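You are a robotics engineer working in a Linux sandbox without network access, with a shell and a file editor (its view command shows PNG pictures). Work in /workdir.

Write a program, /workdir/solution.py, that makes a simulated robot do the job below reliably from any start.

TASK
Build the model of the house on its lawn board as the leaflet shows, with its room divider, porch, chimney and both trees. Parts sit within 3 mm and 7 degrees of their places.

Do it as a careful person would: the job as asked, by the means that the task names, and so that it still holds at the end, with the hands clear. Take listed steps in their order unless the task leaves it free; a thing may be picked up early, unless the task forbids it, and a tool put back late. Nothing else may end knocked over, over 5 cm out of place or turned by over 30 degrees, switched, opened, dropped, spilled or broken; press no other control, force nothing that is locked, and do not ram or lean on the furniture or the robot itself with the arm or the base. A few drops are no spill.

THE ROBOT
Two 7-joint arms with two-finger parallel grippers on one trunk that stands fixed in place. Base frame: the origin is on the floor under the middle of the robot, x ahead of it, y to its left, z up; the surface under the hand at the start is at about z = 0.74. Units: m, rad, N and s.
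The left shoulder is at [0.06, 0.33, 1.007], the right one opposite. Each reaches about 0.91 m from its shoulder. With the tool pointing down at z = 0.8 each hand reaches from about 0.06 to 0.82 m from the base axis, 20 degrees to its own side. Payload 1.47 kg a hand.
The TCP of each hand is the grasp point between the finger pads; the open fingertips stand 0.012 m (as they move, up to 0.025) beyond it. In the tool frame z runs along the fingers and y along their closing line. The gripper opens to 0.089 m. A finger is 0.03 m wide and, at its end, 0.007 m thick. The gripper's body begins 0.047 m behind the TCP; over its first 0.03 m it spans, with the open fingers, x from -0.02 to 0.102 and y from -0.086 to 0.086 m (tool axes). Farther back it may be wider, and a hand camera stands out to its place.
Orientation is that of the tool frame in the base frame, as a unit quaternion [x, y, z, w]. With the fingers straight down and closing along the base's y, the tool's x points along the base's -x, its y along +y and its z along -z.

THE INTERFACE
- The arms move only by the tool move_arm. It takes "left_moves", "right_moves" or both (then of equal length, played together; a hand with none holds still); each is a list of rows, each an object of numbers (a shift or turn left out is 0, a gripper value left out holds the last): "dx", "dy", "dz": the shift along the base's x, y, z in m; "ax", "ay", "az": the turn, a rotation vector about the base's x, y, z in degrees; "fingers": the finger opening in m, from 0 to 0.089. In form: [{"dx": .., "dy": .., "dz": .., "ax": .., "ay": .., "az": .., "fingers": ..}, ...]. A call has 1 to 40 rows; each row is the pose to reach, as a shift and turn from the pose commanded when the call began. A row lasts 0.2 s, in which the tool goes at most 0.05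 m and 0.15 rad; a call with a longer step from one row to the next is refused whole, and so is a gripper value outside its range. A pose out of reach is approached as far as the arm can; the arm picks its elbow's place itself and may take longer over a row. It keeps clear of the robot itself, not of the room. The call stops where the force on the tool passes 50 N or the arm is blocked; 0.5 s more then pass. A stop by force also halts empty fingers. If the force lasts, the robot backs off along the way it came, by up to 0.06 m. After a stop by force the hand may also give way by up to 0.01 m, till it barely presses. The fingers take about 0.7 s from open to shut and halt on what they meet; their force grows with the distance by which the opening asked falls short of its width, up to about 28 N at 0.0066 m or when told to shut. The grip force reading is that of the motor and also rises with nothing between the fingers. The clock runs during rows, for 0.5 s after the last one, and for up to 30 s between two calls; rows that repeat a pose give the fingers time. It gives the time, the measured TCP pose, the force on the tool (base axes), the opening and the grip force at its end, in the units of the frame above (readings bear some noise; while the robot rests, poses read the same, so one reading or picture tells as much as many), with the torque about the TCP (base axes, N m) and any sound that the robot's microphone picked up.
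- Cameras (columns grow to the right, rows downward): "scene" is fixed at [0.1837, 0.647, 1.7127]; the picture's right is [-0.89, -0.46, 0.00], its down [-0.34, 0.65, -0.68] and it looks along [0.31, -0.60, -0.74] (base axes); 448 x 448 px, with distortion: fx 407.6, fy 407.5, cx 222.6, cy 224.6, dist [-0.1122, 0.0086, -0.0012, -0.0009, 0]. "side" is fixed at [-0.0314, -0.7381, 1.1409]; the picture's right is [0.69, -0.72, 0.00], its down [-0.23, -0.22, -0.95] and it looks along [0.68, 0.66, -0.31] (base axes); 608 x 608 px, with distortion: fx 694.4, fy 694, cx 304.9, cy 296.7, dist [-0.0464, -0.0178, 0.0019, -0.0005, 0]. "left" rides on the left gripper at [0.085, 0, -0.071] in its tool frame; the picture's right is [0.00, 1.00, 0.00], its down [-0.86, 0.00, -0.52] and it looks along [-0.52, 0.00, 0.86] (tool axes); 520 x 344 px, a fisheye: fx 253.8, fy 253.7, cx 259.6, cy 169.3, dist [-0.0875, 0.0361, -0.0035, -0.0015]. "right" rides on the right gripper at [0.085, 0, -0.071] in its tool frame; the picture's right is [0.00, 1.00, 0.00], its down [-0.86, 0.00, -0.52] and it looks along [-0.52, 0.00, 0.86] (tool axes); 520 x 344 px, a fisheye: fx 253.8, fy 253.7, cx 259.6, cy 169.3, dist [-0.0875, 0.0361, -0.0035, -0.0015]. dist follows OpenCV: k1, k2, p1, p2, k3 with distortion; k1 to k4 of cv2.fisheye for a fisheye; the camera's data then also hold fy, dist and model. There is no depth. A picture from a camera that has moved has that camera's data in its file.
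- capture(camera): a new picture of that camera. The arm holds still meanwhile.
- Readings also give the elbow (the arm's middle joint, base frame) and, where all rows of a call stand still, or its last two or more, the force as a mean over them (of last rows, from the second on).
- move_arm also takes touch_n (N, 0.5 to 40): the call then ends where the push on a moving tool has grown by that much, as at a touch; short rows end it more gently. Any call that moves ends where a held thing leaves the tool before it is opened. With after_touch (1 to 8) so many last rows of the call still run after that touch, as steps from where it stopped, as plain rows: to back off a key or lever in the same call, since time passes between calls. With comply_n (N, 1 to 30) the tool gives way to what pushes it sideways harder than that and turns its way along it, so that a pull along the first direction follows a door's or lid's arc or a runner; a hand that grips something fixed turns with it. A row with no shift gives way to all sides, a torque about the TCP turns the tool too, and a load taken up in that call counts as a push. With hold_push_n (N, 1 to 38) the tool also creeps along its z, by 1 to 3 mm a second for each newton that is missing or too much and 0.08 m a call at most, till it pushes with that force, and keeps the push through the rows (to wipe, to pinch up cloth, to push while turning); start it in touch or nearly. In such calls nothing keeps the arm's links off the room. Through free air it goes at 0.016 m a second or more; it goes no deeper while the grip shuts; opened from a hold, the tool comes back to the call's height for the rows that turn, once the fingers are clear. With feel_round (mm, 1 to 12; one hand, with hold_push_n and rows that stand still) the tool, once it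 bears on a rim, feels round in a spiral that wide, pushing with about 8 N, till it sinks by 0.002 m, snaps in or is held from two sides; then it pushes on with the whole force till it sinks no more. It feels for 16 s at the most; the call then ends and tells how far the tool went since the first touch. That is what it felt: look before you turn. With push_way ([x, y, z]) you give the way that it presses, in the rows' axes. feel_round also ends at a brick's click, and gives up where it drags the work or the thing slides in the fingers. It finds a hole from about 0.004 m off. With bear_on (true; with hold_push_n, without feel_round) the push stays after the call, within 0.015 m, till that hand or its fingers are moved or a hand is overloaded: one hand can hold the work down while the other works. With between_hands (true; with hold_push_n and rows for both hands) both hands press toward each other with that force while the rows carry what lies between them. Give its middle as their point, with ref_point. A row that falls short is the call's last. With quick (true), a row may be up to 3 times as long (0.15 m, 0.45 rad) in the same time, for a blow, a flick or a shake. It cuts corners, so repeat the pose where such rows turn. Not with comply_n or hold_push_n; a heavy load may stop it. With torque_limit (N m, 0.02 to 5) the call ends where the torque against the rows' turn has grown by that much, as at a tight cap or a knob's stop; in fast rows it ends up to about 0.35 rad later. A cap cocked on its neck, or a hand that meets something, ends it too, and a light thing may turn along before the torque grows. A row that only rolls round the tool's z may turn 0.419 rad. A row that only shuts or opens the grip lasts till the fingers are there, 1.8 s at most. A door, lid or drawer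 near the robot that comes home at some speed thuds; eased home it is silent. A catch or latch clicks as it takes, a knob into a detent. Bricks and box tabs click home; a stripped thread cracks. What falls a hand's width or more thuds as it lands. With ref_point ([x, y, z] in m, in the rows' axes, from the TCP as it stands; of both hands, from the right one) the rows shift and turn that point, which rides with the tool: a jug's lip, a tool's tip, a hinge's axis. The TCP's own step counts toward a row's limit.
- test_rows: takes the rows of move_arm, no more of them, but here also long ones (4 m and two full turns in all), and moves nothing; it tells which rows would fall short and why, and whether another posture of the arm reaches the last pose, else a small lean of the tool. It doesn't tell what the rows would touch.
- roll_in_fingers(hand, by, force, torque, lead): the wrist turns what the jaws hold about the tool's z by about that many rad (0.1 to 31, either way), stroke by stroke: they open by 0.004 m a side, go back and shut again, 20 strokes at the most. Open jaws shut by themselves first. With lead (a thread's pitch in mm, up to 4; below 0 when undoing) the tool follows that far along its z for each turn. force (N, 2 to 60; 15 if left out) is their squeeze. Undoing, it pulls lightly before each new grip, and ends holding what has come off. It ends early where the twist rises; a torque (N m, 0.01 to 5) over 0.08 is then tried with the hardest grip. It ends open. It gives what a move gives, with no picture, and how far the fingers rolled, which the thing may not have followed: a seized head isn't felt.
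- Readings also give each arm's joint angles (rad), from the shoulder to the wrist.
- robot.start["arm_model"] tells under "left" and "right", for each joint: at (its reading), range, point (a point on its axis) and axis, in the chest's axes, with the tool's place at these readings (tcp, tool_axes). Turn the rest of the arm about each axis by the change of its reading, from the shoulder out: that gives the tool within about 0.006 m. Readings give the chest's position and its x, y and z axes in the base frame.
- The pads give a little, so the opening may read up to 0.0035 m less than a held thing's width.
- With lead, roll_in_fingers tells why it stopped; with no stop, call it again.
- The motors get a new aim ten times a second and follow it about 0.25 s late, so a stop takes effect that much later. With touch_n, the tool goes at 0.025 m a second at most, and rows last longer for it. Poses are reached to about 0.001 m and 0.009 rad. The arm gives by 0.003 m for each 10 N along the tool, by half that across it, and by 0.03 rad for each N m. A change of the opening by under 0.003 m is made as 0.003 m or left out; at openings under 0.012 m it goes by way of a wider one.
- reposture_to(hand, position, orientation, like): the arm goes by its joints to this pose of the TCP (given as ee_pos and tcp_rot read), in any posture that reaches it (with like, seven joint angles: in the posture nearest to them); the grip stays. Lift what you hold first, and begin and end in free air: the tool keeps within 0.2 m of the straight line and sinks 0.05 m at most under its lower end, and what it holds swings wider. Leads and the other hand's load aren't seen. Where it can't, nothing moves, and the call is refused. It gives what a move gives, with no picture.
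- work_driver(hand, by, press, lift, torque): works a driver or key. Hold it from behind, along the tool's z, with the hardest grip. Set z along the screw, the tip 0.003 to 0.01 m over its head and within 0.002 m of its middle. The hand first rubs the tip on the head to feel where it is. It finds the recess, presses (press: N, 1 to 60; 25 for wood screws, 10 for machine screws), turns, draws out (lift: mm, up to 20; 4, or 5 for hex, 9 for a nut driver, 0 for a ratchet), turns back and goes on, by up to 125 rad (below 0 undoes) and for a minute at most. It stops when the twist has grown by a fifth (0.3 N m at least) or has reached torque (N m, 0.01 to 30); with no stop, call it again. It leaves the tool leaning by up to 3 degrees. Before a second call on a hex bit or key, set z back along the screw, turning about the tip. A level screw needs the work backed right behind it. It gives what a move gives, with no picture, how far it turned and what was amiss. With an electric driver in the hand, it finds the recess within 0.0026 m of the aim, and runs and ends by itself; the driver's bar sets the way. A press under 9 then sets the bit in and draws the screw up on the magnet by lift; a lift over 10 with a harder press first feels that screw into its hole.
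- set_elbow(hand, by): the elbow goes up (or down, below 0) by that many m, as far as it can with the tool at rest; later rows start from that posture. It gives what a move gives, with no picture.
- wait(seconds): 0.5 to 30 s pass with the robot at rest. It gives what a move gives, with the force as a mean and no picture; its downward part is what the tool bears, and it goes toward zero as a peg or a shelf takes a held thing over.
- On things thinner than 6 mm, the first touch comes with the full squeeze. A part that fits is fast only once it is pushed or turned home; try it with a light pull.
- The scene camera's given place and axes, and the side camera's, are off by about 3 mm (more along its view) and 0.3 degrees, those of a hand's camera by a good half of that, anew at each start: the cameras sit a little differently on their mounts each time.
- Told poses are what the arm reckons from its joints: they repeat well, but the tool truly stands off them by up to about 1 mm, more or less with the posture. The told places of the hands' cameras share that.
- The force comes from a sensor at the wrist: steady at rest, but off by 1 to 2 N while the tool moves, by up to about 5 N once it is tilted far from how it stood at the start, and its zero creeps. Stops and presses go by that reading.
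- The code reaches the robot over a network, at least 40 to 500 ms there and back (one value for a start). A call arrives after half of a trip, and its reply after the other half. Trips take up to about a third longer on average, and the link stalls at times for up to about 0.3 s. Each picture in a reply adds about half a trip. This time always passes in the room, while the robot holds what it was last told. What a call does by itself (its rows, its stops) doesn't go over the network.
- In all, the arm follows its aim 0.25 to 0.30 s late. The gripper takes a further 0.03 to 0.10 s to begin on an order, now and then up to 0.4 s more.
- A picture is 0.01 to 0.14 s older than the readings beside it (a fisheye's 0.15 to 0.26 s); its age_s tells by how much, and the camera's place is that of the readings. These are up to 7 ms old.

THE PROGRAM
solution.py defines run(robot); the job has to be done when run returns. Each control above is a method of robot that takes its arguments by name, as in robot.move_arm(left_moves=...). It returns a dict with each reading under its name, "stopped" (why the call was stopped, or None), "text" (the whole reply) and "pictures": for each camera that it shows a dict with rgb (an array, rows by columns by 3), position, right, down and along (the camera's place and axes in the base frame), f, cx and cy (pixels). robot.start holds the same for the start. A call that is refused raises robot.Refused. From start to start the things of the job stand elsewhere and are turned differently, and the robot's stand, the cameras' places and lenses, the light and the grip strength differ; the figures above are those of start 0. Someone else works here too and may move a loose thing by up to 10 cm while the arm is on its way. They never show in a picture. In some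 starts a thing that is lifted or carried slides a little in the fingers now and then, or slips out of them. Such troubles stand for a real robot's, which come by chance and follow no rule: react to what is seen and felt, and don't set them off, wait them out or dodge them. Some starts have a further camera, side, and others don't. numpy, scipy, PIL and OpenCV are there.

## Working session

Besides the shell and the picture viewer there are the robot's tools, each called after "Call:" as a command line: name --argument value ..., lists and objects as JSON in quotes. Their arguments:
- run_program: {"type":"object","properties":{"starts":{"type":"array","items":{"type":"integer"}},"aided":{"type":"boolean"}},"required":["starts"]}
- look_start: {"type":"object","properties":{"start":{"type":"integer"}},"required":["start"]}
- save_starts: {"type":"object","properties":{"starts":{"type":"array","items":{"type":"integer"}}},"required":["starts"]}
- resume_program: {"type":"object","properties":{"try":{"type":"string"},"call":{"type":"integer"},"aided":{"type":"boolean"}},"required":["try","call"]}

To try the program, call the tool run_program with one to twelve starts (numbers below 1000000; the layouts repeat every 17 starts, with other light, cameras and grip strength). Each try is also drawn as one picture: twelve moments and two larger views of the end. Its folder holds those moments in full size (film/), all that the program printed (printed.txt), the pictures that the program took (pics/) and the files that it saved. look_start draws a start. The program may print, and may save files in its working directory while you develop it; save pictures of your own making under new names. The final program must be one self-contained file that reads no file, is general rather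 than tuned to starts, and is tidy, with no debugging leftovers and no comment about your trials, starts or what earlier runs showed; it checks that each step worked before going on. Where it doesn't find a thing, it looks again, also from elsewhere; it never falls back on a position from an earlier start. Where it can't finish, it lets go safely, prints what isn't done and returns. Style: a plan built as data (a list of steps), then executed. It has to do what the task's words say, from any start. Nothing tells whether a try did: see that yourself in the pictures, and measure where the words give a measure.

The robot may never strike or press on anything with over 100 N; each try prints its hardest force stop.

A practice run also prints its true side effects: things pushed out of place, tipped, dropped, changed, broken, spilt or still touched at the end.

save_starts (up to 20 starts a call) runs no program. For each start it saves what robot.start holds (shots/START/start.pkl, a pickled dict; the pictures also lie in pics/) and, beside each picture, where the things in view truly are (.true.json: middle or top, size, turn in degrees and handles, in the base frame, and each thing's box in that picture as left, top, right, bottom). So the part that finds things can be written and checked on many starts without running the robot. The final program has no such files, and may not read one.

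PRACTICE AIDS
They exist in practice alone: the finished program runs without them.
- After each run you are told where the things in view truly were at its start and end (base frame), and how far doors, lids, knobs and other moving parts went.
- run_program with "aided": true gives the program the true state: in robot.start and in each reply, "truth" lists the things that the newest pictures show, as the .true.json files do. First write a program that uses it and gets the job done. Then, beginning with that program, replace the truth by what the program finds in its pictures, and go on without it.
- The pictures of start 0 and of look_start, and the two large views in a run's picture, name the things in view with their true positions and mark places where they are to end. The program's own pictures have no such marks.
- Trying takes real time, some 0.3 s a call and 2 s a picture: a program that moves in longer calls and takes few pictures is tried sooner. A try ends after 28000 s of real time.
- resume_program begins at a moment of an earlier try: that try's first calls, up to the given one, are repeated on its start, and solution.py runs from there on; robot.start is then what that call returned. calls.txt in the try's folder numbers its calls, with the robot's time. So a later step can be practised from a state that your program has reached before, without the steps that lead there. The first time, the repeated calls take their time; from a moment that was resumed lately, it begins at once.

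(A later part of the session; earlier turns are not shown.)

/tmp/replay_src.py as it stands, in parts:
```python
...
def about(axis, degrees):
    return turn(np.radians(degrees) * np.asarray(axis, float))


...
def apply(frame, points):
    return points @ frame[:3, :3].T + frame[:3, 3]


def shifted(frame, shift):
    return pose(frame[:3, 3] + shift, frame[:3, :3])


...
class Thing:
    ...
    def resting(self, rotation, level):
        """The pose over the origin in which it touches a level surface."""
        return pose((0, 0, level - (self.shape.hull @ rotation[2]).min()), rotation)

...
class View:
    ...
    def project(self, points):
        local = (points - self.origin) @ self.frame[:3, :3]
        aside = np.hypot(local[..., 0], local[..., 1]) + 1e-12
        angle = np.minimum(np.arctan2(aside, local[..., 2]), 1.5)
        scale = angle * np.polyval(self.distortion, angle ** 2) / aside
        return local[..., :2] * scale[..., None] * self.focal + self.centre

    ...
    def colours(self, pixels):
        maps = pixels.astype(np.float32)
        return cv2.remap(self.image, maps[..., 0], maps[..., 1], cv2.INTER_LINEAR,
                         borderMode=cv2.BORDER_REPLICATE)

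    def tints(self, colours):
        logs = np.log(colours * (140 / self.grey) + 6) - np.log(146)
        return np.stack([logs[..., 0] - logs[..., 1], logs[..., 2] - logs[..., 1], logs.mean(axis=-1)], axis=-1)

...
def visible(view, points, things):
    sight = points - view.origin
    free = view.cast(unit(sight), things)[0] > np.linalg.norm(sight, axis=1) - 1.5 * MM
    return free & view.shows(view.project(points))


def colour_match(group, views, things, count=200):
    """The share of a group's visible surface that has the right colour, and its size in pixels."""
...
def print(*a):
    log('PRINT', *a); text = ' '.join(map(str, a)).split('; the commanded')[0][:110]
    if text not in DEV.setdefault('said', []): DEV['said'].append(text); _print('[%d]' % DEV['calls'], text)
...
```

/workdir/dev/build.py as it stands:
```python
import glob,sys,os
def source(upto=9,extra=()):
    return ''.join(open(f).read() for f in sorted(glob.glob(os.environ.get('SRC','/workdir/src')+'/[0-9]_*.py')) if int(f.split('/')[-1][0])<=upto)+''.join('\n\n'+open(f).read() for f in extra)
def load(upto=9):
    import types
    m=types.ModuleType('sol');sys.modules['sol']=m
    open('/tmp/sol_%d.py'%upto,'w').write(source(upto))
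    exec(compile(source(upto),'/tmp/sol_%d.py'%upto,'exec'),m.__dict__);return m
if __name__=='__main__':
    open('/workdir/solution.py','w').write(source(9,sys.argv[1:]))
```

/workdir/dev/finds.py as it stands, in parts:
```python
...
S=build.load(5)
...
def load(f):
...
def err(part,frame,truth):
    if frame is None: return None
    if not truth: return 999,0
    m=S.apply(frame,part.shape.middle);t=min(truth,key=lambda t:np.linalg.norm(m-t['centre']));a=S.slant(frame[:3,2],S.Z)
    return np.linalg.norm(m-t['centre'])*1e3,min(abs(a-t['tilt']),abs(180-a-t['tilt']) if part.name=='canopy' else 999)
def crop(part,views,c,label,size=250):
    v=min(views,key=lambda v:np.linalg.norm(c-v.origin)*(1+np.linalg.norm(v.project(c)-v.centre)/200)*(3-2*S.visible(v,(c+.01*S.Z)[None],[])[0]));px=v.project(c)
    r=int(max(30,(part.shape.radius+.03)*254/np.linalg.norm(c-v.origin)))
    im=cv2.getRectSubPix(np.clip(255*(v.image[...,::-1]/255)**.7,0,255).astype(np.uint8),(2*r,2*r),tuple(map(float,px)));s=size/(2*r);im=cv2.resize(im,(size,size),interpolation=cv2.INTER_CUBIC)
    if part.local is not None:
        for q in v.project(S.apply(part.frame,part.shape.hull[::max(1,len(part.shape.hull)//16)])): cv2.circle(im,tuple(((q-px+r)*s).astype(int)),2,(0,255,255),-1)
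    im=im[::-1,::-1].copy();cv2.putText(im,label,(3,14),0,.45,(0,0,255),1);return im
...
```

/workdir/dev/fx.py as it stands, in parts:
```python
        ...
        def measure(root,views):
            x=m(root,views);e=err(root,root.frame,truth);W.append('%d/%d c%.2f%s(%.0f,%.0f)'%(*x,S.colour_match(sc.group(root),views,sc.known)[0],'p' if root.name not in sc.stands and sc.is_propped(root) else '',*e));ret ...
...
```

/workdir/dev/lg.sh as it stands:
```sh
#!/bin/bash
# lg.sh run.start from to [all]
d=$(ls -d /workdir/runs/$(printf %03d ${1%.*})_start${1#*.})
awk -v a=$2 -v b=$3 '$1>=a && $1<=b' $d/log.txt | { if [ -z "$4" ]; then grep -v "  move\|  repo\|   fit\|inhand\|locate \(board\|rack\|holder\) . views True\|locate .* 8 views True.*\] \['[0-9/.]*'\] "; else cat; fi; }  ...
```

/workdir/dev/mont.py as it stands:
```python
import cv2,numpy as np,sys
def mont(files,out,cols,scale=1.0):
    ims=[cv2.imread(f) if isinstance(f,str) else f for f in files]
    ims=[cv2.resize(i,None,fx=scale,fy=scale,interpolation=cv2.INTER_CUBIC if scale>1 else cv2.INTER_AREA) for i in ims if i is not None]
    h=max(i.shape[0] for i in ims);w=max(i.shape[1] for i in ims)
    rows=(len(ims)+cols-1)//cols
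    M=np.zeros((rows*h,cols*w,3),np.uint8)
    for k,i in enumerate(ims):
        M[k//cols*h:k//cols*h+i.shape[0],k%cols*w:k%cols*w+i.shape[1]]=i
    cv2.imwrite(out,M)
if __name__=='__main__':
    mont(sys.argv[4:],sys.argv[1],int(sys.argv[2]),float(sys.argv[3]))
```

Call:
run_program --starts '[102,103,104,105,106,107,108,109,110,111,112,113]' --aided true

```text
start 102: the program ran to its end; ended at 1811 s after 1011 calls; force stops 0; side effects: none; picture: runs/019_start102/film.png
truly, at the start (base frame, m): room divider middle [0.603, 0.296, 0.784], turned -92.0 degrees; doorway wall middle [0.647, 0.295, 0.788], turned -92.0 degrees; window wall middle [0.691, 0.293, 0.788], turned -92.0 degrees; gable wall middle [0.735, 0.291, 0.806], turned -92.0 degrees; gable wall middle [0.779, 0.289, 0.806], turned -92.0 degrees; model door middle [0.482, -0.214, 0.777], turned -90.0 degrees; porch column middle [0.482, -0.27, 0.782], turned -90.0 degrees; porch column middle [0.482, -0.326, 0.782], turned -90.0 degrees; model fir middle [0.441, -0.135, 0.755], turned -34.0 degrees; model maple middle [0.464, -0.421, 0.772], turned 47.0 degrees; model chimney middle [0.538, -0.326, 0.818], turned -90.0 degrees; porch canopy middle [0.476, 0.026, 0.745], turned -96.0 degrees; model roof middle [0.682, -0.34, 0.771], turned 111.0 degrees; lawn board middle [0.63, 0.0, 0.75], turned -90.0 degrees; small parts holder middle [0.51, -0.27, 0.749], turned -90.0 degrees; wall holder middle [0.691, 0.293, 0.749], turned -92.0 degrees
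truly, at the end (base frame, m): room divider middle [0.655, 0.035, 0.786], turned 180.0 degrees; doorway wall middle [0.604, 0.0, 0.79], turned -90.0 degrees; window wall middle [0.711, 0.0, 0.79], turned -90.0 degrees; gable wall middle [0.655, -0.081, 0.808], turned 0.0 degrees; gable wall middle [0.655, 0.081, 0.808], turned 180.0 degrees; model door middle [0.604, 0.0, 0.779], turned -89.0 degrees; porch column middle [0.529, 0.032, 0.765], turned -97.0 degrees; porch column middle [0.581, -0.054, 0.767], turned -3.0 degrees; model fir middle [0.441, -0.135, 0.755], turned -34.0 degrees; model maple middle [0.464, -0.421, 0.772], turned 47.0 degrees; model chimney middle [0.537, -0.326, 0.818], turned -90.0 degrees; porch canopy middle [0.574, 0.01, 0.773], turned 94.0 degrees; model roof middle [0.682, -0.34, 0.771], turned 111.0 degrees; lawn board middle [0.63, 0.0, 0.75], turned -90.0 degrees; small parts holder middle [0.51, -0.27, 0.749], turned -90.0 degrees; wall holder middle [0.691, 0.292, 0.749], turned -93.0 degrees
[195] gable: FORCED DROP
[320] gable: there was no way to take it from where it lay
[449] The doorway wall has left its place.
[496] column: FORCED DROP
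[522] column: it has moved
[616] canopy: FORCED DROP
[767] canopy: it does not go home
[848] canopy: it did not stay in its place
[873] canopy: it has moved
[1011] GAVE UP the canopy could not be done

start 103: the program ran to its end; ended at 1002 s after 633 calls; force stops 0; side effects: none; picture: runs/019_start103/film.png
truly, at the start (base frame, m): room divider middle [0.631, 0.398, 0.784], turned -73.0 degrees; doorway wall middle [0.673, 0.411, 0.788], turned -73.0 degrees; window wall middle [0.715, 0.424, 0.788], turned -73.0 degrees; gable wall middle [0.757, 0.437, 0.806], turned -73.0 degrees; gable wall middle [0.799, 0.45, 0.806], turned -73.0 degrees; model door middle [0.529, -0.135, 0.777], turned -98.0 degrees; porch column middle [0.522, -0.191, 0.782], turned -98.0 degrees; porch column middle [0.514, -0.246, 0.782], turned -98.0 degrees; model fir middle [0.508, 0.151, 0.765], turned -34.0 degrees; model maple middle [0.614, -0.138, 0.772], turned -164.0 degrees; model chimney middle [0.57, -0.254, 0.818], turned -98.0 degrees; porch canopy middle [0.519, 0.153, 0.745], turned -103.0 degrees; model roof middle [0.751, -0.282, 0.771], turned 0.0 degrees; lawn board middle [0.68, 0.1, 0.75], turned -90.0 degrees
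truly, at the end (base frame, m): room divider middle [0.689, 0.135, 0.786], turned 180.0 degrees; doorway wall middle [0.638, 0.101, 0.79], turned -90.0 degrees; window wall middle [0.74, 0.101, 0.79], turned -91.0 degrees; gable wall middle [0.688, 0.02, 0.808], turned 179.0 degrees; gable wall middle [0.69, 0.182, 0.808], turned 0.0 degrees; model door middle [0.638, 0.101, 0.779], turned -90.0 degrees; porch column middle [0.61, 0.13, 0.784], turned -90.0 degrees; porch column middle [0.61, 0.074, 0.784], turned -61.0 degrees; model fir middle [0.609, 0.223, 0.795], turned 91.0 degrees; model maple middle [0.608, -0.02, 0.784], turned -148.0 degrees; model chimney middle [0.716, 0.05, 0.82], turned 0.0 degrees; porch canopy middle [0.609, 0.101, 0.813], turned -90.0 degrees; model roof middle [0.689, 0.1, 0.847], turned -91.0 degrees
[633] The house is built.

start 104: the program ran to its end; ended at 2031 s after 1204 calls; force stops 0; side effects: model canopy is still touched; picture: runs/019_start104/film.png
truly, at the start (base frame, m): room divider middle [0.629, 0.394, 0.784], turned -120.0 degrees; doorway wall middle [0.667, 0.372, 0.788], turned -120.0 degrees; window wall middle [0.705, 0.35, 0.788], turned -120.0 degrees; gable wall middle [0.743, 0.328, 0.806], turned -120.0 degrees; gable wall middle [0.781, 0.306, 0.806], turned -120.0 degrees; model door middle [0.544, -0.145, 0.777], turned -89.0 degrees; porch column middle [0.544, -0.201, 0.782], turned -89.0 degrees; porch column middle [0.545, -0.257, 0.782], turned -89.0 degrees; model fir middle [0.521, -0.03, 0.765], turned 173.0 degrees; model maple middle [0.515, -0.39, 0.772], turned 32.0 degrees; model chimney middle [0.601, -0.257, 0.818], turned -89.0 degrees; porch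 canopy middle [0.52, -0.038, 0.745], turned -116.0 degrees; model roof middle [0.739, -0.332, 0.771], turned -100.0 degrees; small parts holder middle [0.572, -0.201, 0.749], turned -89.0 degrees; lawn board middle [0.68, 0.05, 0.75], turned -90.0 degrees; leaflet middle [0.981, -0.188, 0.873], turned -92.0 degrees
truly, at the end (base frame, m): room divider middle [0.689, 0.086, 0.786], turned -180.0 degrees; doorway wall middle [0.638, 0.052, 0.79], turned -90.0 degrees; window wall middle [0.74, 0.052, 0.79], turned 90.0 degrees; gable wall middle [0.689, -0.03, 0.808], turned -180.0 degrees; gable wall middle [0.688, 0.133, 0.808], turned -180.0 degrees; model door middle [0.661, 0.051, 0.764], turned -90.0 degrees; porch column middle [0.613, 0.075, 0.784], turned -79.0 degrees; porch column middle [0.61, 0.023, 0.784], turned -168.0 degrees; model fir middle [0.524, 0.263, 0.755], turned -177.0 degrees; model maple middle [0.515, -0.39, 0.772], turned 32.0 degrees; model chimney middle [0.601, -0.255, 0.818], turned -90.0 degrees; porch canopy middle [0.609, 0.053, 0.826], turned 90.0 degrees; model roof middle [0.739, -0.332, 0.771], turned -100.0 degrees; lawn board middle [0.663, 0.051, 0.75], turned -90.0 degrees; small parts holder middle [0.572, -0.2, 0.749], turned -90.0 degrees; wall holder middle [0.705, 0.35, 0.749], turned -120.0 degrees
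[66] door: FORCED DROP
[226] pull on the board: it has moved
[418] column: FORCED DROP
[515] canopy: FORCED DROP
[612] canopy: the board is not where it was
[728] canopy: it does not go home
[791] canopy: it had to be put down
[1205] dev real time cap

start 105: the program ran to its end; ended at 1970 s after 1437 calls; force stops 0; side effects: model front is still touched; picture: runs/019_start105/film.png
truly, at the start (base frame, m): room divider middle [0.659, 0.25, 0.784], turned -86.0 degrees; doorway wall middle [0.703, 0.253, 0.788], turned -86.0 degrees; window wall middle [0.747, 0.256, 0.788], turned -86.0 degrees; gable wall middle [0.791, 0.259, 0.806], turned -86.0 degrees; gable wall middle [0.835, 0.261, 0.806], turned -86.0 degrees; model door middle [0.476, -0.264, 0.777], turned -95.0 degrees; porch column middle [0.471, -0.32, 0.782], turned -95.0 degrees; porch column middle [0.466, -0.376, 0.782], turned -95.0 degrees; model fir middle [0.464, 0.025, 0.755], turned 6.0 degrees; model maple middle [0.48, -0.081, 0.782], turned -83.0 degrees; model chimney middle [0.522, -0.381, 0.818], turned -95.0 degrees; porch canopy middle [0.47, -0.107, 0.745], turned -97.0 degrees; model roof middle [0.657, -0.404, 0.771], turned -97.0 degrees; small parts holder middle [0.499, -0.322, 0.749], turned -95.0 degrees
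truly, at the end (base frame, m): room divider middle [0.656, -0.015, 0.786], turned -180.0 degrees; doorway wall middle [0.602, -0.051, 0.83], turned -90.0 degrees; window wall middle [0.645, 0.249, 0.788], turned -86.0 degrees; gable wall middle [0.689, 0.252, 0.806], turned -86.0 degrees; gable wall middle [0.733, 0.254, 0.806], turned -86.0 degrees; model door middle [0.605, -0.012, 0.769], turned 90.0 degrees; porch column middle [0.471, -0.32, 0.782], turned -95.0 degrees; porch column middle [0.466, -0.376, 0.782], turned -95.0 degrees; model fir middle [0.464, 0.025, 0.755], turned 6.0 degrees; model maple middle [0.48, -0.081, 0.782], turned -83.0 degrees; model chimney middle [0.522, -0.381, 0.818], turned -95.0 degrees; porch canopy middle [0.47, -0.107, 0.745], turned -97.0 degrees; model roof middle [0.657, -0.404, 0.771], turned -97.0 degrees; lawn board middle [0.63, -0.05, 0.75], turned -90.0 degrees; small parts holder middle [0.499, -0.322, 0.749], turned -95.0 degrees; wall holder middle [0.644, 0.249, 0.749], turned -86.0 degrees
[85] door: FORCED DROP
[119] door: stopped in row 8 (right hand): the held thing left the tool
[295] doorway wall: something is in its way
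[738] doorway wall: it had to be put down
[1438] dev real time cap

start 106: the program ran to its end; ended at 1116 s after 609 calls; force stops 0; side effects: model maple on the floor; picture: runs/019_start106/film.png
truly, at the start (base frame, m): room divider middle [0.688, 0.281, 0.784], turned -86.0 degrees; doorway wall middle [0.732, 0.284, 0.788], turned -86.0 degrees; window wall middle [0.776, 0.287, 0.788], turned -86.0 degrees; gable wall middle [0.82, 0.29, 0.806], turned -86.0 degrees; gable wall middle [0.864, 0.293, 0.806], turned -86.0 degrees; model door middle [0.532, -0.214, 0.777], turned -90.0 degrees; porch column middle [0.532, -0.27, 0.782], turned -90.0 degrees; porch column middle [0.532, -0.326, 0.782], turned -90.0 degrees; model fir middle [0.556, 0.039, 0.755], turned 8.0 degrees; model maple middle [0.468, -0.327, 0.772], turned 37.0 degrees; model chimney middle [0.588, -0.326, 0.818], turned -90.0 degrees; porch canopy middle [0.517, 0.139, 0.745], turned 68.0 degrees; model roof middle [0.73, -0.299, 0.771], turned -93.0 degrees; small parts holder middle [0.56, -0.27, 0.749], turned -90.0 degrees
truly, at the end (base frame, m): room divider middle [0.702, 0.037, 0.786], turned -180.0 degrees; doorway wall middle [0.651, 0.001, 0.79], turned -90.0 degrees; window wall middle [0.753, 0.002, 0.79], turned -90.0 degrees; gable wall middle [0.703, -0.079, 0.808], turned -180.0 degrees; gable wall middle [0.701, 0.083, 0.808], turned 0.0 degrees; model door middle [0.651, 0.002, 0.779], turned -89.0 degrees; porch column middle [0.619, 0.029, 0.784], turned -89.0 degrees; porch column middle [0.619, -0.027, 0.784], turned -44.0 degrees; model fir middle [0.534, -0.438, 0.755], turned -49.0 degrees; model maple middle [0.287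, -0.343, 0.013], turned 161.0 degrees; model chimney middle [0.73, -0.048, 0.82], turned -90.0 degrees; porch canopy middle [0.614, 0.001, 0.813], turned 90.0 degrees; model roof middle [0.702, 0.001, 0.847], turned -90.0 degrees; small parts holder middle [0.56, -0.271, 0.749], turned -90.0 degrees; lawn board middle [0.677, 0.002, 0.75], turned -90.0 degrees
[43] pull on the rack: the right arm refused: it found no way there; nothing moved
[537] push on the board: it is not back yet
[542] push on the board: the fingers met something
[566] maple: FORCED DROP
[609] the maple is nowhere to be seen

start 107: the program ran to its end; ended at 853 s after 448 calls; force stops 0; side effects: none; picture: runs/019_start107/film.png
truly, at the start (base frame, m): room divider middle [0.694, 0.403, 0.784], turned -124.0 degrees; doorway wall middle [0.731, 0.378, 0.788], turned -124.0 degrees; window wall middle [0.767, 0.354, 0.788], turned -124.0 degrees; gable wall middle [0.804, 0.329, 0.806], turned -124.0 degrees; gable wall middle [0.84, 0.304, 0.806], turned -124.0 degrees; model door middle [0.524, -0.155, 0.777], turned -91.0 degrees; porch column middle [0.522, -0.211, 0.782], turned -91.0 degrees; porch column middle [0.521, -0.267, 0.782], turned -91.0 degrees; model fir middle [0.553, -0.375, 0.755], turned -23.0 degrees; model maple middle [0.53, 0.061, 0.772], turned 138.0 degrees; model chimney middle [0.577, -0.268, 0.818], turned -91.0 degrees; porch canopy middle [0.522, -0.064, 0.745], turned 111.0 degrees; model roof middle [0.728, -0.295, 0.771], turned -116.0 degrees; small parts holder middle [0.55, -0.211, 0.749], turned -91.0 degrees; lawn board middle [0.68, 0.05, 0.75], turned -90.0 degrees; wall holder middle [0.767, 0.354, 0.749],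 turned -124.0 degrees
truly, at the end (base frame, m): room divider middle [0.695, 0.085, 0.786], turned -180.0 degrees; doorway wall middle [0.644, 0.051, 0.79], turned -90.0 degrees; window wall middle [0.746, 0.051, 0.79], turned 90.0 degrees; gable wall middle [0.901, 0.122, 0.744], turned -56.0 degrees; gable wall middle [0.826, 0.312, 0.806], turned -125.0 degrees; model door middle [0.644, 0.051, 0.779], turned -90.0 degrees; porch column middle [0.522, -0.211, 0.782], turned -91.0 degrees; porch column middle [0.521, -0.267, 0.782], turned -91.0 degrees; model fir middle [0.553, -0.375, 0.755], turned -23.0 degrees; model maple middle [0.53, 0.061, 0.772], turned 138.0 degrees; model chimney middle [0.577, -0.268, 0.818], turned -91.0 degrees; porch canopy middle [0.609, -0.475, 0.745], turned 60.0 degrees; model roof middle [0.728, -0.295, 0.771], turned -116.0 degrees; small parts holder middle [0.55, -0.211, 0.749], turned -91.0 degrees; lawn board middle [0.67, 0.05, 0.75], turned -90.0 degrees
[247] gable: FORCED DROP
[276] gable: there was no way to take it from where it lay
[448] GAVE UP the gable could not be done

start 108: the program ran to its end; ended at 1010 s after 528 calls; force stops 0; side effects: model column0 on the floor; picture: runs/019_start108/film.png
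truly, at the start (base frame, m): room divider middle [0.485, 0.236, 0.784], turned -91.0 degrees; doorway wall middle [0.529, 0.235, 0.788], turned -91.0 degrees; window wall middle [0.573, 0.234, 0.788], turned -91.0 degrees; gable wall middle [0.617, 0.233, 0.806], turned -91.0 degrees; gable wall middle [0.661, 0.232, 0.806], turned -91.0 degrees; model door middle [0.454, -0.279, 0.777], turned -91.0 degrees; porch column middle [0.453, -0.335, 0.782], turned -91.0 degrees; porch column middle [0.451, -0.391, 0.782], turned -91.0 degrees; model fir middle [0.428, -0.043, 0.755], turned -114.0 degrees; model maple middle [0.548, -0.488, 0.772], turned -69.0 degrees; model chimney middle [0.507, -0.392, 0.818], turned -91.0 degrees; porch canopy middle [0.472, 0.035, 0.745], turned 23.0 degrees; model roof middle [0.676, -0.332, 0.771], turned -166.0 degrees; small parts holder middle [0.481, -0.335, 0.749], turned -91.0 degrees; wall holder middle [0.573, 0.234, 0.749], turned -91.0 degrees; lawn board middle [0.63, -0.05, 0.75], turned -90.0 degrees
truly, at the end (base frame, m): room divider middle [0.655, -0.015, 0.786], turned 180.0 degrees; doorway wall middle [0.604, -0.05, 0.79], turned -90.0 degrees; window wall middle [0.706, -0.05, 0.79], turned -90.0 degrees; gable wall middle [0.655, -0.132, 0.808], turned 0.0 degrees; gable wall middle [0.655, 0.031, 0.808], turned 180.0 degrees; model door middle [0.604, -0.05, 0.779], turned -90.0 degrees; porch column middle [0.376, 0.054, 0.005], turned 168.0 degrees; porch column middle [0.451, -0.391, 0.782], turned -91.0 degrees; model fir middle [0.428, -0.043, 0.755], turned -114.0 degrees; model maple middle [0.548, -0.488, 0.772], turned -69.0 degrees; model chimney middle [0.507, -0.392, 0.818], turned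 -91.0 degrees; porch canopy middle [0.472, 0.035, 0.745], turned 23.0 degrees; model roof middle [0.676, -0.332, 0.771], turned -166.0 degrees; small parts holder middle [0.481, -0.335, 0.749], turned -91.0 degrees; lawn board middle [0.63, -0.05, 0.75], turned -90.0 degrees
[112] doorway wall: FORCED DROP
[190] window wall: FORCED DROP
[268] gable: FORCED DROP
[407] column: FORCED DROP
[432] column: it is not where it was
[455] column: it has moved
[465] column: the fingers closed on 0.0 mm
[528] GAVE UP the column could not be done

start 109: the program ran to its end; ended at 2090 s after 1013 calls; force stops 0; side effects: model canopy is still touched; picture: runs/019_start109/film.png
truly, at the start (base frame, m): room divider middle [0.582, 0.362, 0.784], turned -104.0 degrees; doorway wall middle [0.624, 0.351, 0.788], turned -104.0 degrees; window wall middle [0.667, 0.34, 0.788], turned -104.0 degrees; gable wall middle [0.709, 0.329, 0.806], turned -104.0 degrees; gable wall middle [0.752, 0.318, 0.806], turned -104.0 degrees; model door middle [0.481, -0.174, 0.777], turned -91.0 degrees; porch column middle [0.48, -0.23, 0.782], turned -91.0 degrees; porch column middle [0.479, -0.286, 0.782], turned -91.0 degrees; model fir middle [0.474, -0.351, 0.758], turned -169.0 degrees; model maple middle [0.781, -0.104, 0.772], turned -101.0 degrees; model chimney middle [0.535, -0.287, 0.818], turned -91.0 degrees; porch canopy middle [0.472, 0.071, 0.745], turned 103.0 degrees; model roof middle [0.676, -0.307, 0.771], turned -70.0 degrees; small parts holder middle [0.508, -0.231, 0.749], turned -91.0 degrees; wall holder middle [0.667, 0.34, 0.749], turned -104.0 degrees; lawn board middle [0.63, 0.05, 0.75], turned -90.0 degrees
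truly, at the end (base frame, m): room divider middle [0.66, 0.084, 0.786], turned 180.0 degrees; doorway wall middle [0.609, 0.049, 0.79], turned -90.0 degrees; window wall middle [0.71, 0.048, 0.79], turned -91.0 degrees; gable wall middle [0.658, -0.032, 0.808], turned 180.0 degrees; gable wall middle [0.659, 0.13, 0.808], turned 180.0 degrees; model door middle [0.608, 0.05, 0.779], turned -91.0 degrees; porch column middle [0.585, 0.082, 0.784], turned 102.0 degrees; porch column middle [0.584, 0.017, 0.784], turned -57.0 degrees; model fir middle [0.474, -0.351, 0.758], turned -170.0 degrees; model maple middle [0.781, -0.104, 0.772], turned -101.0 degrees; model chimney middle [0.535, -0.287, 0.818], turned -91.0 degrees; porch canopy middle [0.582, 0.05, 0.826], turned 89.0 degrees; model roof middle [0.676, -0.307, 0.771], turned -70.0 degrees; lawn board middle [0.634, 0.049, 0.75], turned -90.0 degrees; small parts holder middle [0.508, -0.231, 0.749], turned -91.0 degrees; wall holder middle [0.667, 0.34, 0.749], turned -104.0 degrees
[302] column: FORCED DROP
[415] canopy: FORCED DROP
[445] canopy: there was no way to take it from where it lay
[569] canopy: it does not go home
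[593] canopy: the board is not where it was
[636] canopy: it had to be put down
[978] canopy: it has moved
[1014] dev real time cap

start 110: the program ran to its end; ended at 1662 s after 830 calls; force stops 0; side effects: none; picture: runs/019_start110/film.png
truly, at the start (base frame, m): room divider middle [0.503, 0.373, 0.784], turned -97.0 degrees; doorway wall middle [0.547, 0.368, 0.788], turned -97.0 degrees; window wall middle [0.59, 0.363, 0.788], turned -97.0 degrees; gable wall middle [0.634, 0.358, 0.806], turned -97.0 degrees; gable wall middle [0.678, 0.353, 0.806], turned -97.0 degrees; model door middle [0.422, -0.154, 0.777], turned -87.0 degrees; porch column middle [0.425, -0.21, 0.782], turned -87.0 degrees; porch column middle [0.428, -0.265, 0.782], turned -87.0 degrees; model fir middle [0.384, 0.068, 0.755], turned 165.0 degrees; model maple middle [0.481, -0.207, 0.782], turned -87.0 degrees; model chimney middle [0.484, -0.263, 0.818], turned -87.0 degrees; porch canopy middle [0.428, -0.05, 0.745], turned -98.0 degrees; model roof middle [0.621, -0.23, 0.771], turned -85.0 degrees; small parts holder middle [0.453, -0.208, 0.749], turned -87.0 degrees; lawn board middle [0.58, 0.05, 0.75], turned -90.0 degrees; wall holder middle [0.59, 0.363, 0.749], turned -97.0 degrees
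truly, at the end (base frame, m): room divider middle [0.605, 0.085, 0.786], turned -180.0 degrees; doorway wall middle [0.554, 0.05, 0.79], turned -90.0 degrees; window wall middle [0.656, 0.05, 0.79], turned -90.0 degrees; gable wall middle [0.605, -0.031, 0.808], turned 0.0 degrees; gable wall middle [0.605, 0.131, 0.808], turned 180.0 degrees; model door middle [0.554, 0.05, 0.779], turned -90.0 degrees; porch column middle [0.526, 0.078, 0.784], turned -90.0 degrees; porch column middle [0.526, 0.022, 0.784], turned -59.0 degrees; model fir middle [0.525, 0.171, 0.795], turned 103.0 degrees; model maple middle [0.525, -0.072, 0.784], turned -75.0 degrees; model chimney middle [0.633, 0.0, 0.82], turned -90.0 degrees; porch canopy middle [0.527, 0.05, 0.813], turned -90.0 degrees; model roof middle [0.605, 0.05, 0.847], turned -90.0 degrees; wall holder middle [0.59, 0.363, 0.749], turned -97.0 degrees; small parts holder middle [0.453, -0.207, 0.749], turned -88.0 degrees
[67] door: FORCED DROP
[197] window wall: FORCED DROP
[269] gable: FORCED DROP
[299] gable: there was no way to take it from where it lay
[661] chimney: FORCED DROP
[752] maple: it does not sit well
[828] The divider has left its place.
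[828] divider: there was no way to take it from where it lay
[828] Stopped: the divider could not be done.
[828] Not done: inspect

start 111: the program ran to its end; ended at 2544 s after 1185 calls; force stops 0; side effects: none; picture: runs/019_start111/film.png
truly, at the start (base frame, m): room divider middle [0.673, 0.219, 0.784], turned -86.0 degrees; doorway wall middle [0.717, 0.222, 0.788], turned -86.0 degrees; window wall middle [0.761, 0.225, 0.788], turned -86.0 degrees; gable wall middle [0.805, 0.229, 0.806], turned -86.0 degrees; gable wall middle [0.849, 0.232, 0.806], turned -86.0 degrees; model door middle [0.509, -0.249, 0.777], turned -89.0 degrees; porch column middle [0.51, -0.305, 0.782], turned -89.0 degrees; porch column middle [0.511, -0.361, 0.782], turned -89.0 degrees; model fir middle [0.505, -0.153, 0.765], turned -171.0 degrees; model maple middle [0.52, -0.451, 0.772], turned 141.0 degrees; model chimney middle [0.567, -0.36, 0.818], turned -89.0 degrees; porch canopy middle [0.514, -0.14, 0.745], turned -110.0 degrees; model roof middle [0.701, -0.357, 0.771], turned 88.0 degrees; small parts holder middle [0.538, -0.304, 0.749], turned -89.0 degrees; lawn board middle [0.68, -0.05, 0.75], turned -90.0 degrees
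truly, at the end (base frame, m): room divider middle [0.687, -0.016, 0.786], turned 180.0 degrees; doorway wall middle [0.636, -0.051, 0.79], turned 90.0 degrees; window wall middle [0.738, -0.051, 0.79], turned -90.0 degrees; gable wall middle [0.686, -0.132, 0.808], turned 0.0 degrees; gable wall middle [0.687, 0.031, 0.808], turned 0.0 degrees; model door middle [0.636, -0.05, 0.779], turned -91.0 degrees; porch column middle [0.609, -0.022, 0.784], turned -90.0 degrees; porch column middle [0.608, -0.078, 0.784], turned -45.0 degrees; model fir middle [0.608, 0.072, 0.795], turned 61.0 degrees; model maple middle [0.607, -0.173, 0.784], turned -113.0 degrees; model chimney middle [0.714, -0.101, 0.82], turned -90.0 degrees; porch canopy middle [0.609, -0.051, 0.813], turned -90.0 degrees; model roof middle [0.687, -0.051, 0.85], turned -91.0 degrees; small parts holder middle [0.537, -0.303, 0.749], turned -89.0 degrees
[119] doorway wall: FORCED DROP
[149] doorway wall: there was no way to take it from where it lay
[319] window wall: FORCED DROP
[426] gable: FORCED DROP
[456] gable: there was no way to take it from where it lay
[537] gable: the board is not where it was
[752] roof: FORCED DROP
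[889] maple: FORCED DROP
[1010] maple: it does not go home
[1033] maple: it did not stay in its place
[1118] fir: it is not where it was
[1185] The house is built.

start 112: the program ran to its end; ended at 903 s after 406 calls; force stops 0; side effects: none; picture: runs/019_start112/film.png
truly, at the start (base frame, m): room divider middle [0.605, 0.295, 0.784], turned -123.0 degrees; doorway wall middle [0.641, 0.27, 0.788], turned -123.0 degrees; window wall middle [0.678, 0.246, 0.788], turned -123.0 degrees; gable wall middle [0.715, 0.222, 0.806], turned -123.0 degrees; gable wall middle [0.751, 0.198, 0.806], turned -123.0 degrees; model door middle [0.414, -0.276, 0.777], turned -95.0 degrees; porch column middle [0.409, -0.332, 0.782], turned -95.0 degrees; porch column middle [0.404, -0.388, 0.782], turned -95.0 degrees; model fir middle [0.438, 0.017, 0.755], turned 47.0 degrees; model maple middle [0.491, -0.493, 0.772], turned -89.0 degrees; model chimney middle [0.46, -0.393, 0.818], turned -95.0 degrees; porch canopy middle [0.406, -0.072, 0.745], turned -4.0 degrees; model roof middle [0.635, -0.349, 0.771], turned 58.0 degrees; small parts holder middle [0.437, -0.335, 0.749], turned -95.0 degrees; lawn board middle [0.58, -0.05, 0.75], turned -90.0 degrees; wall holder middle [0.678, 0.246, 0.749], turned -123.0 degrees
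truly, at the end (base frame, m): room divider middle [0.605, -0.016, 0.786], turned -180.0 degrees; doorway wall middle [0.554, -0.05, 0.79], turned -90.0 degrees; window wall middle [0.656, -0.05, 0.79], turned 90.0 degrees; gable wall middle [0.605, -0.132, 0.808], turned 180.0 degrees; gable wall middle [0.605, 0.03, 0.808], turned 180.0 degrees; model door middle [0.554, -0.05, 0.779], turned -90.0 degrees; porch column middle [0.459, -0.196, 0.745], turned -10.0 degrees; porch column middle [0.404, -0.388, 0.782], turned -95.0 degrees; model fir middle [0.438, 0.017, 0.755], turned 47.0 degrees; model maple middle [0.491, -0.493, 0.772], turned -89.0 degrees; model chimney middle [0.46, -0.393, 0.818], turned -95.0 degrees; porch canopy middle [0.406, -0.072, 0.745], turned -4.0 degrees; model roof middle [0.635, -0.349, 0.771], turned 58.0 degrees; leaflet middle [0.91, -0.319, 0.873], turned -97.0 degrees; small parts holder middle [0.437, -0.335, 0.749], turned -95.0 degrees; lawn board middle [0.58, -0.05, 0.75], turned -90.0 degrees
[272] column: stopped in row 8 (right hand): the held thing left the tool
[297] column: it has moved
[302] column: the column is not where it was
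[329] column: it is not where it was
[406] GAVE UP the column could not be done

start 113: the program ran to its end; ended at 322 s after 152 calls; force stops 0; side effects: none; picture: runs/019_start113/film.png
truly, at the start (base frame, m): room divider middle [0.407, 0.376, 0.784], turned -90.0 degrees; doorway wall middle [0.451, 0.377, 0.788], turned -90.0 degrees; window wall middle [0.495, 0.377, 0.788], turned -90.0 degrees; gable wall middle [0.539, 0.377, 0.806], turned -90.0 degrees; gable wall middle [0.583, 0.377, 0.806], turned -90.0 degrees; model door middle [0.385, -0.148, 0.777], turned -95.0 degrees; porch column middle [0.381, -0.204, 0.782], turned -95.0 degrees; porch column middle [0.376, -0.26, 0.782], turned -95.0 degrees; model fir middle [0.368, 0.062, 0.755], turned 90.0 degrees; model maple middle [0.411, -0.361, 0.772], turned 59.0 degrees; model chimney middle [0.432, -0.264, 0.818], turned -95.0 degrees; porch canopy middle [0.358, -0.031, 0.745], turned -84.0 degrees; model roof middle [0.565, -0.231, 0.771], turned -101.0 degrees; small parts holder middle [0.408, -0.206, 0.749], turned -95.0 degrees; lawn board middle [0.53, 0.05, 0.75], turned -90.0 degrees; wall holder middle [0.495, 0.377, 0.749], turned -90.0 degrees
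truly, at the end (base frame, m): room divider middle [0.555, 0.085, 0.786], turned -180.0 degrees; doorway wall middle [0.451, 0.377, 0.788], turned -90.0 degrees; window wall middle [0.495, 0.377, 0.788], turned -90.0 degrees; gable wall middle [0.539, 0.377, 0.806], turned -90.0 degrees; gable wall middle [0.583, 0.377, 0.806], turned -90.0 degrees; model door middle [0.379, 0.24, 0.752], turned 0.0 degrees; porch column middle [0.38, -0.204, 0.782], turned -94.0 degrees; porch column middle [0.376, -0.26, 0.782], turned -94.0 degrees; model fir middle [0.368, 0.062, 0.755], turned 90.0 degrees; model maple middle [0.411, -0.361, 0.772], turned 59.0 degrees; model chimney middle [0.432, -0.264, 0.818], turned -94.0 degrees; porch canopy middle [0.358, -0.031, 0.745], turned -84.0 degrees; model roof middle [0.565, -0.231, 0.771], turned -101.0 degrees; wall holder middle [0.495, 0.377, 0.749], turned -90.0 degrees; lawn board middle [0.53, 0.05, 0.75], turned -90.0 degrees
[67] door: FORCED DROP
[95] door: it has moved
[129] door: the right hand can't reach that far
[139] door: the right arm refused: it found no way there; nothing moved
[152] GAVE UP the door could not be done
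```

```bash
cd /workdir/dev; W=210 ./lg.sh 19.112 268 345 | grep -v "locate \(roof\|canopy\|maple\|fir\|board\|rack\|holder\)" | head -50; echo; W=210 ./lg.sh 19.108 407 470 | grep -v "locate \(roof\|canopy\|maple\|fir\|board\|rack\|holder\)" | head -40
```

```text
 270 520 grip r 0 w10.1 F [0.2, 0.3, 0.4]
 272 524 text move_arm stopped in row 8 (right hand): the held thing left the tool; the commanded pose is now the measured one
 272 524 PRINT column: stopped in row 8 (right hand): the held thing left the tool
 273 526 grip r 0.012 w11.9 F [0.0, 0.2, 0.3]
 295 572 locate column 8 views True [529.7 -732.7 772.6] tilt 0 true[125.7 -344.7 -9.4] t0 NEW [0/0.50, 0/0.62, 0/0.52, 0/0.61, 0/0.53, 0/0.58, 0/0.56, 0/0.58, 0/0.60, 0/0.68, 0/0.58, 0/0.68, 0/0.57, ] 9.8s
 295 572 TAKE column right tilt 10/10 stretch 0.78/0.69 hold [-0.6 2.3 57.4] to [526.4 -22.5 752.3]
 297 589 locate column 1 views True [782.8 -740.1 772.6] tilt 0 true[378.8 -352.1 -9.4] t0 [253.2 -7.4 -0.1 0. 0. 62.9] [0/0.81, 0/0.60, ] 1.5s
 297 589 PRINT column: it has moved
 297 589 TAKE column right tilt 40/40 stretch 0.96/0.60 hold [7.9 13.7 39.1] to [526.4 -22.5 752.3]
 299 598 locate column 1 views True [804.2 -490.7 745.5] tilt 90 true[400.2 -102.7 -36.5] t0 [38.3 222.2 4.9 -94.5 3.9 53.2] [0/0.61, 0/0.56, 0/0.57] 2.6s
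 299 598 PRINT column: it has moved
 299 598 SLIDE column
 302 609 locate column 1 views False [] 2.7s
 302 609 PRINT column: the column is not where it was
 303 613 grip r 0.012 w11.9 F [0.0, 0.4, 0.8]
 325 659 locate column 8 views True [516.7 -734.2 745.5] tilt 90 true[112.7 -346.2 -36.5] t0 NEW [0/0.55, 0/0.55, 0/0.52, ] 11.9s
 325 659 TAKE column right tilt 6/0 stretch 0.83/0.65 hold [-22.4 6. 56.5] to [524.4 -612.7 745.6]
 327 676 locate column 1 views True [593.1 -733.9 745.5] tilt 90 true[189.1 -345.9 -36.5] t0 [140.2 -3.2 0. -0. 0. -173.1] [0/0.51, ] 2.1s
 327 676 PRINT column: it has moved
 327 676 TAKE column right tilt 6/0 stretch 0.91/0.76 hold [-22.4 6. 56.5] to [584.4 -612.7 745.6]
 329 681 locate column 1 views False [] 3.2s
 329 681 PRINT column: it is not where it was

 407 713 text move_arm heard: thud, thud
 407 713 grip r 0 w0.0 F [-0.6, -0.3, 0.1]
 407 713 PRINT column: FORCED DROP
 408 714 grip r 0.012 w11.9 F [-0.5, -0.4, 0.2]
 430 753 locate column 8 views True [400.3 -102.4 765.9] tilt 90 true[-50.7 288.6 -16.1] t0 NEW [12/0.67, 11/0.69, 11/0.67, 11/0.66, 6/0.60, 4/0.69, 9/0.64, 8/0.64, 2/0.50, 10/0.67, 14/0.74, 19/0.74, 13/0.70, 1
 430 753 TAKE column right tilt 40/50 stretch 0.43/0.60 hold [-10.5 -0. 52.8] to [575.6 -22.1 753. ]
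 432 774 locate column 1 views False [] 0.2s
 432 774 PRINT column: it is not where it was
 452 810 locate column 8 views True [397.9 21.3 745.9] tilt 90 true[-53.1 412.3 -36.1] t0 NEW [2/0.55, 1/0.51, 2/0.57, 2/0.60, 2/0.57, 3/0.62, 2/0.54, 4/0.63, 3/0.58, 2/0.55, 3/0.60, 1/0.53, 3/0.59, 2/0.55, 3/0
 452 810 TAKE column left tilt 3/0 stretch 0.55/0.86 hold [-19.2 11.1 54. ] to [467.6 -126.9 745.9]
 455 836 locate column 1 views True [404.6 23.7 745.9] tilt 90 true[-46.4 414.7 -36.1] t0 [8.2 66.5 -0. 81.6 -1.8 160.1] [1/0.56, 3/0.71, 2/0.67] 0.3s
 455 836 PRINT column: it has moved
 455 836 TAKE column left tilt 20/70 stretch 0.68/0.59 hold [-22.5 -13. 40.2] to [575.7 -22.1 752.8]
 457 838 locate column 1 views True [405.6 20.9 745.9] tilt 90 true[-45.4 411.9 -36.1] t0 [0.6 -2.8 -0. 0. 0. 0.6] [3/0.75, 1/0.54, 1/0.60] 0.6s
 459 842 locate column 1 views True [404.4 18.4 745.9] tilt 90 true[-46.6 409.4 -36.1] t0 [-1.3 -2.5 -0. -0. -0. 0.2] [3/0.63, 1/0.54, 2/0.61] 0.4s
 464 849 hover 0.7 [0.1 0. 0.1]
 465 850 grip l 0 w0.0 F [0.8, -0.2, -0.7]
 465 850 PRINT column: the fingers closed on 0.0 mm
 466 852 grip l 0.012 w11.9 F [0.7, -0.3, -0.7]
```

```bash
cd /workdir/dev; export OMP_NUM_THREADS=1 OPENBLAS_NUM_THREADS=1; cat > tv.py <<'EOF'
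# tv.py run:call:name ... : best view of the true place of a lost part in a recorded locate
import sys,numpy as np,cv2,fx
from finds import S,crop,mont
ims=[]
for n in sys.argv[1:]:
    r,sc,part,views,truth=fx.load(n);part.local=None
    print(n,{(tuple(np.round(t['centre'],3).tolist()),t['tilt']) for t in truth},'bounds',sc.bounds.round(2).tolist())
    if not truth: continue
    c=np.array(truth[0]['centre']);vs=sorted((v for v in views if any(np.allclose(t['centre'],c,atol=.003) for t in v.truth)),key=lambda v:np.linalg.norm(c-v.origin))
    for v in vs[:2]: ims.append(crop(part,[v],c,n,300))
mont(ims,'/workdir/view/a.png',4)
EOF
python3 tv.py 19.112:295:column 19.108:430:column 19.108:452:column
```

```text
19.112:295:column {((0.459, -0.196, 0.745), 90)} bounds [[0.37, -0.76], [0.82, 0.62]]
19.108:430:column {((0.376, 0.054, 0.005), 90)} bounds [[0.38, -0.76], [0.81, 0.57]]
19.108:452:column {((0.376, 0.054, 0.005), 90)} bounds [[0.38, -0.76], [0.81, 0.57]]
```

View /workdir/view/a.png

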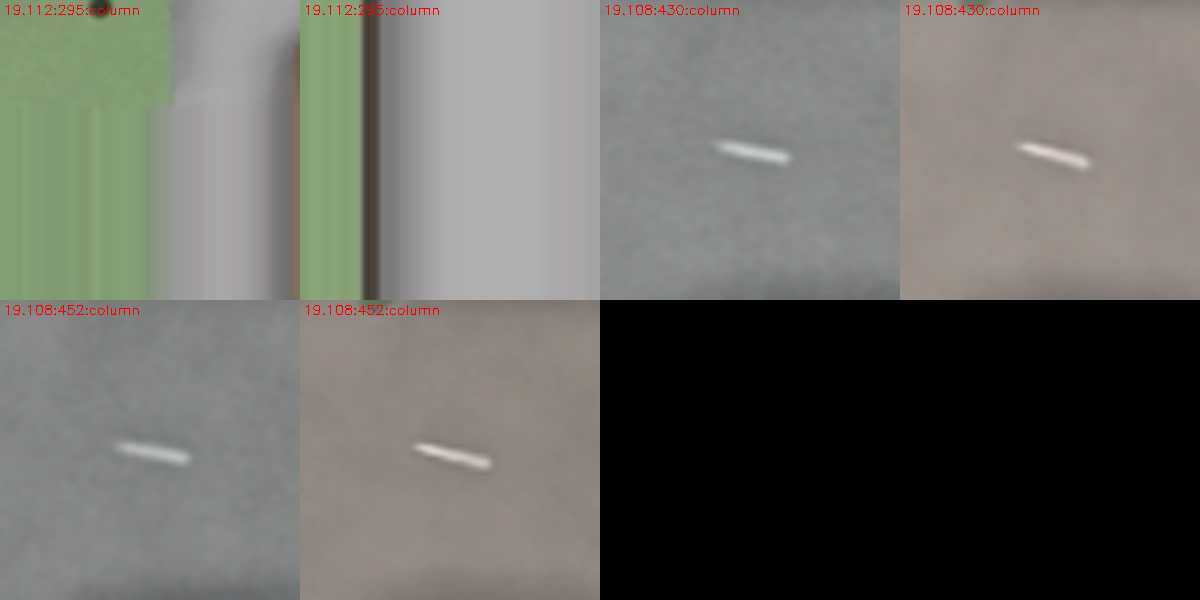

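```bash
cd /workdir/dev; export OMP_NUM_THREADS=1 OPENBLAS_NUM_THREADS=1; sed -i 's/if any(np.allclose(t\[.centre.\],c,atol=.003) for t in v.truth))/if v.shows(v.project(c),15))/; s/vs\[:2\]/vs[:4]/' tv.py; python3 tv.py 19.112:295:column; cat > x.py <<'EOF'
import fx,numpy as np
from finds import S,err
r,sc,part,views,truth=fx.load('19.112:295:column');c=np.array(truth[0]['centre'])
for yaw in (-10,80):
    f=part.resting(S.about(S.Z,yaw)@S.about(S.Y,90),sc.table);part.local=S.shifted(f,(c-S.apply(f,part.shape.middle))*[1,1,0])
    m=sc.measure(part,views);print(yaw,m,S.colour_match([part],views,sc.known),err(part,part.frame,truth))
    for v in views:
        if S.visible(v,c[None]+.006*S.Z,sc.known)[0]:
            print('  ',v.call,v.tints(v.colours(v.project(S.apply(part.frame,np.array([[0,0,.03]]))+[[0,0,.005],[.012,.012,-.005],[-.012,-.012,-.005]])[None])[0]).round(2).tolist())
EOF
python3 x.py
```

```text
19.112:295:column {((0.459, -0.196, 0.745), 90)} bounds [[0.37, -0.76], [0.82, 0.62]]
-10 [ 67 156] (np.float64(0.7401335136777437), np.float64(846.0157894936619)) (np.float64(5.176191621730579), np.float64(0.0022757847101502193))
   283 [[-0.02, -0.0, 0.3], [-0.0, 0.0, -0.49], [0.01, 0.02, -0.12]]
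   285 [[-0.02, 0.0, 0.31], [0.01, -0.01, -0.43], [-0.01, 0.01, -0.19]]
   289 [[-0.01, 0.0, -0.2], [0.0, 0.01, -0.52], [0.0, 0.01, -0.25]]
   295 [[-0.01, -0.0, 0.19], [-0.0, 0.01, -0.59], [-0.0, 0.0, -0.2]]
80 [124 180] (np.float64(0.7665230069805474), np.float64(888.6776283442019)) (np.float64(1.048690153379311), np.float64(0.006590011762213521))
   283 [[-0.02, 0.0, 0.33], [-0.01, 0.0, -0.52], [-0.01, 0.0, -0.08]]
   285 [[-0.01, 0.01, 0.33], [0.0, -0.0, -0.16], [-0.0, 0.02, -0.16]]
   289 [[-0.01, 0.0, 0.12], [0.0, 0.02, -0.52], [-0.0, 0.01, -0.21]]
   295 [[-0.02, -0.0, 0.32], [-0.01, 0.01, -0.51], [-0.0, 0.0, -0.18]]
```

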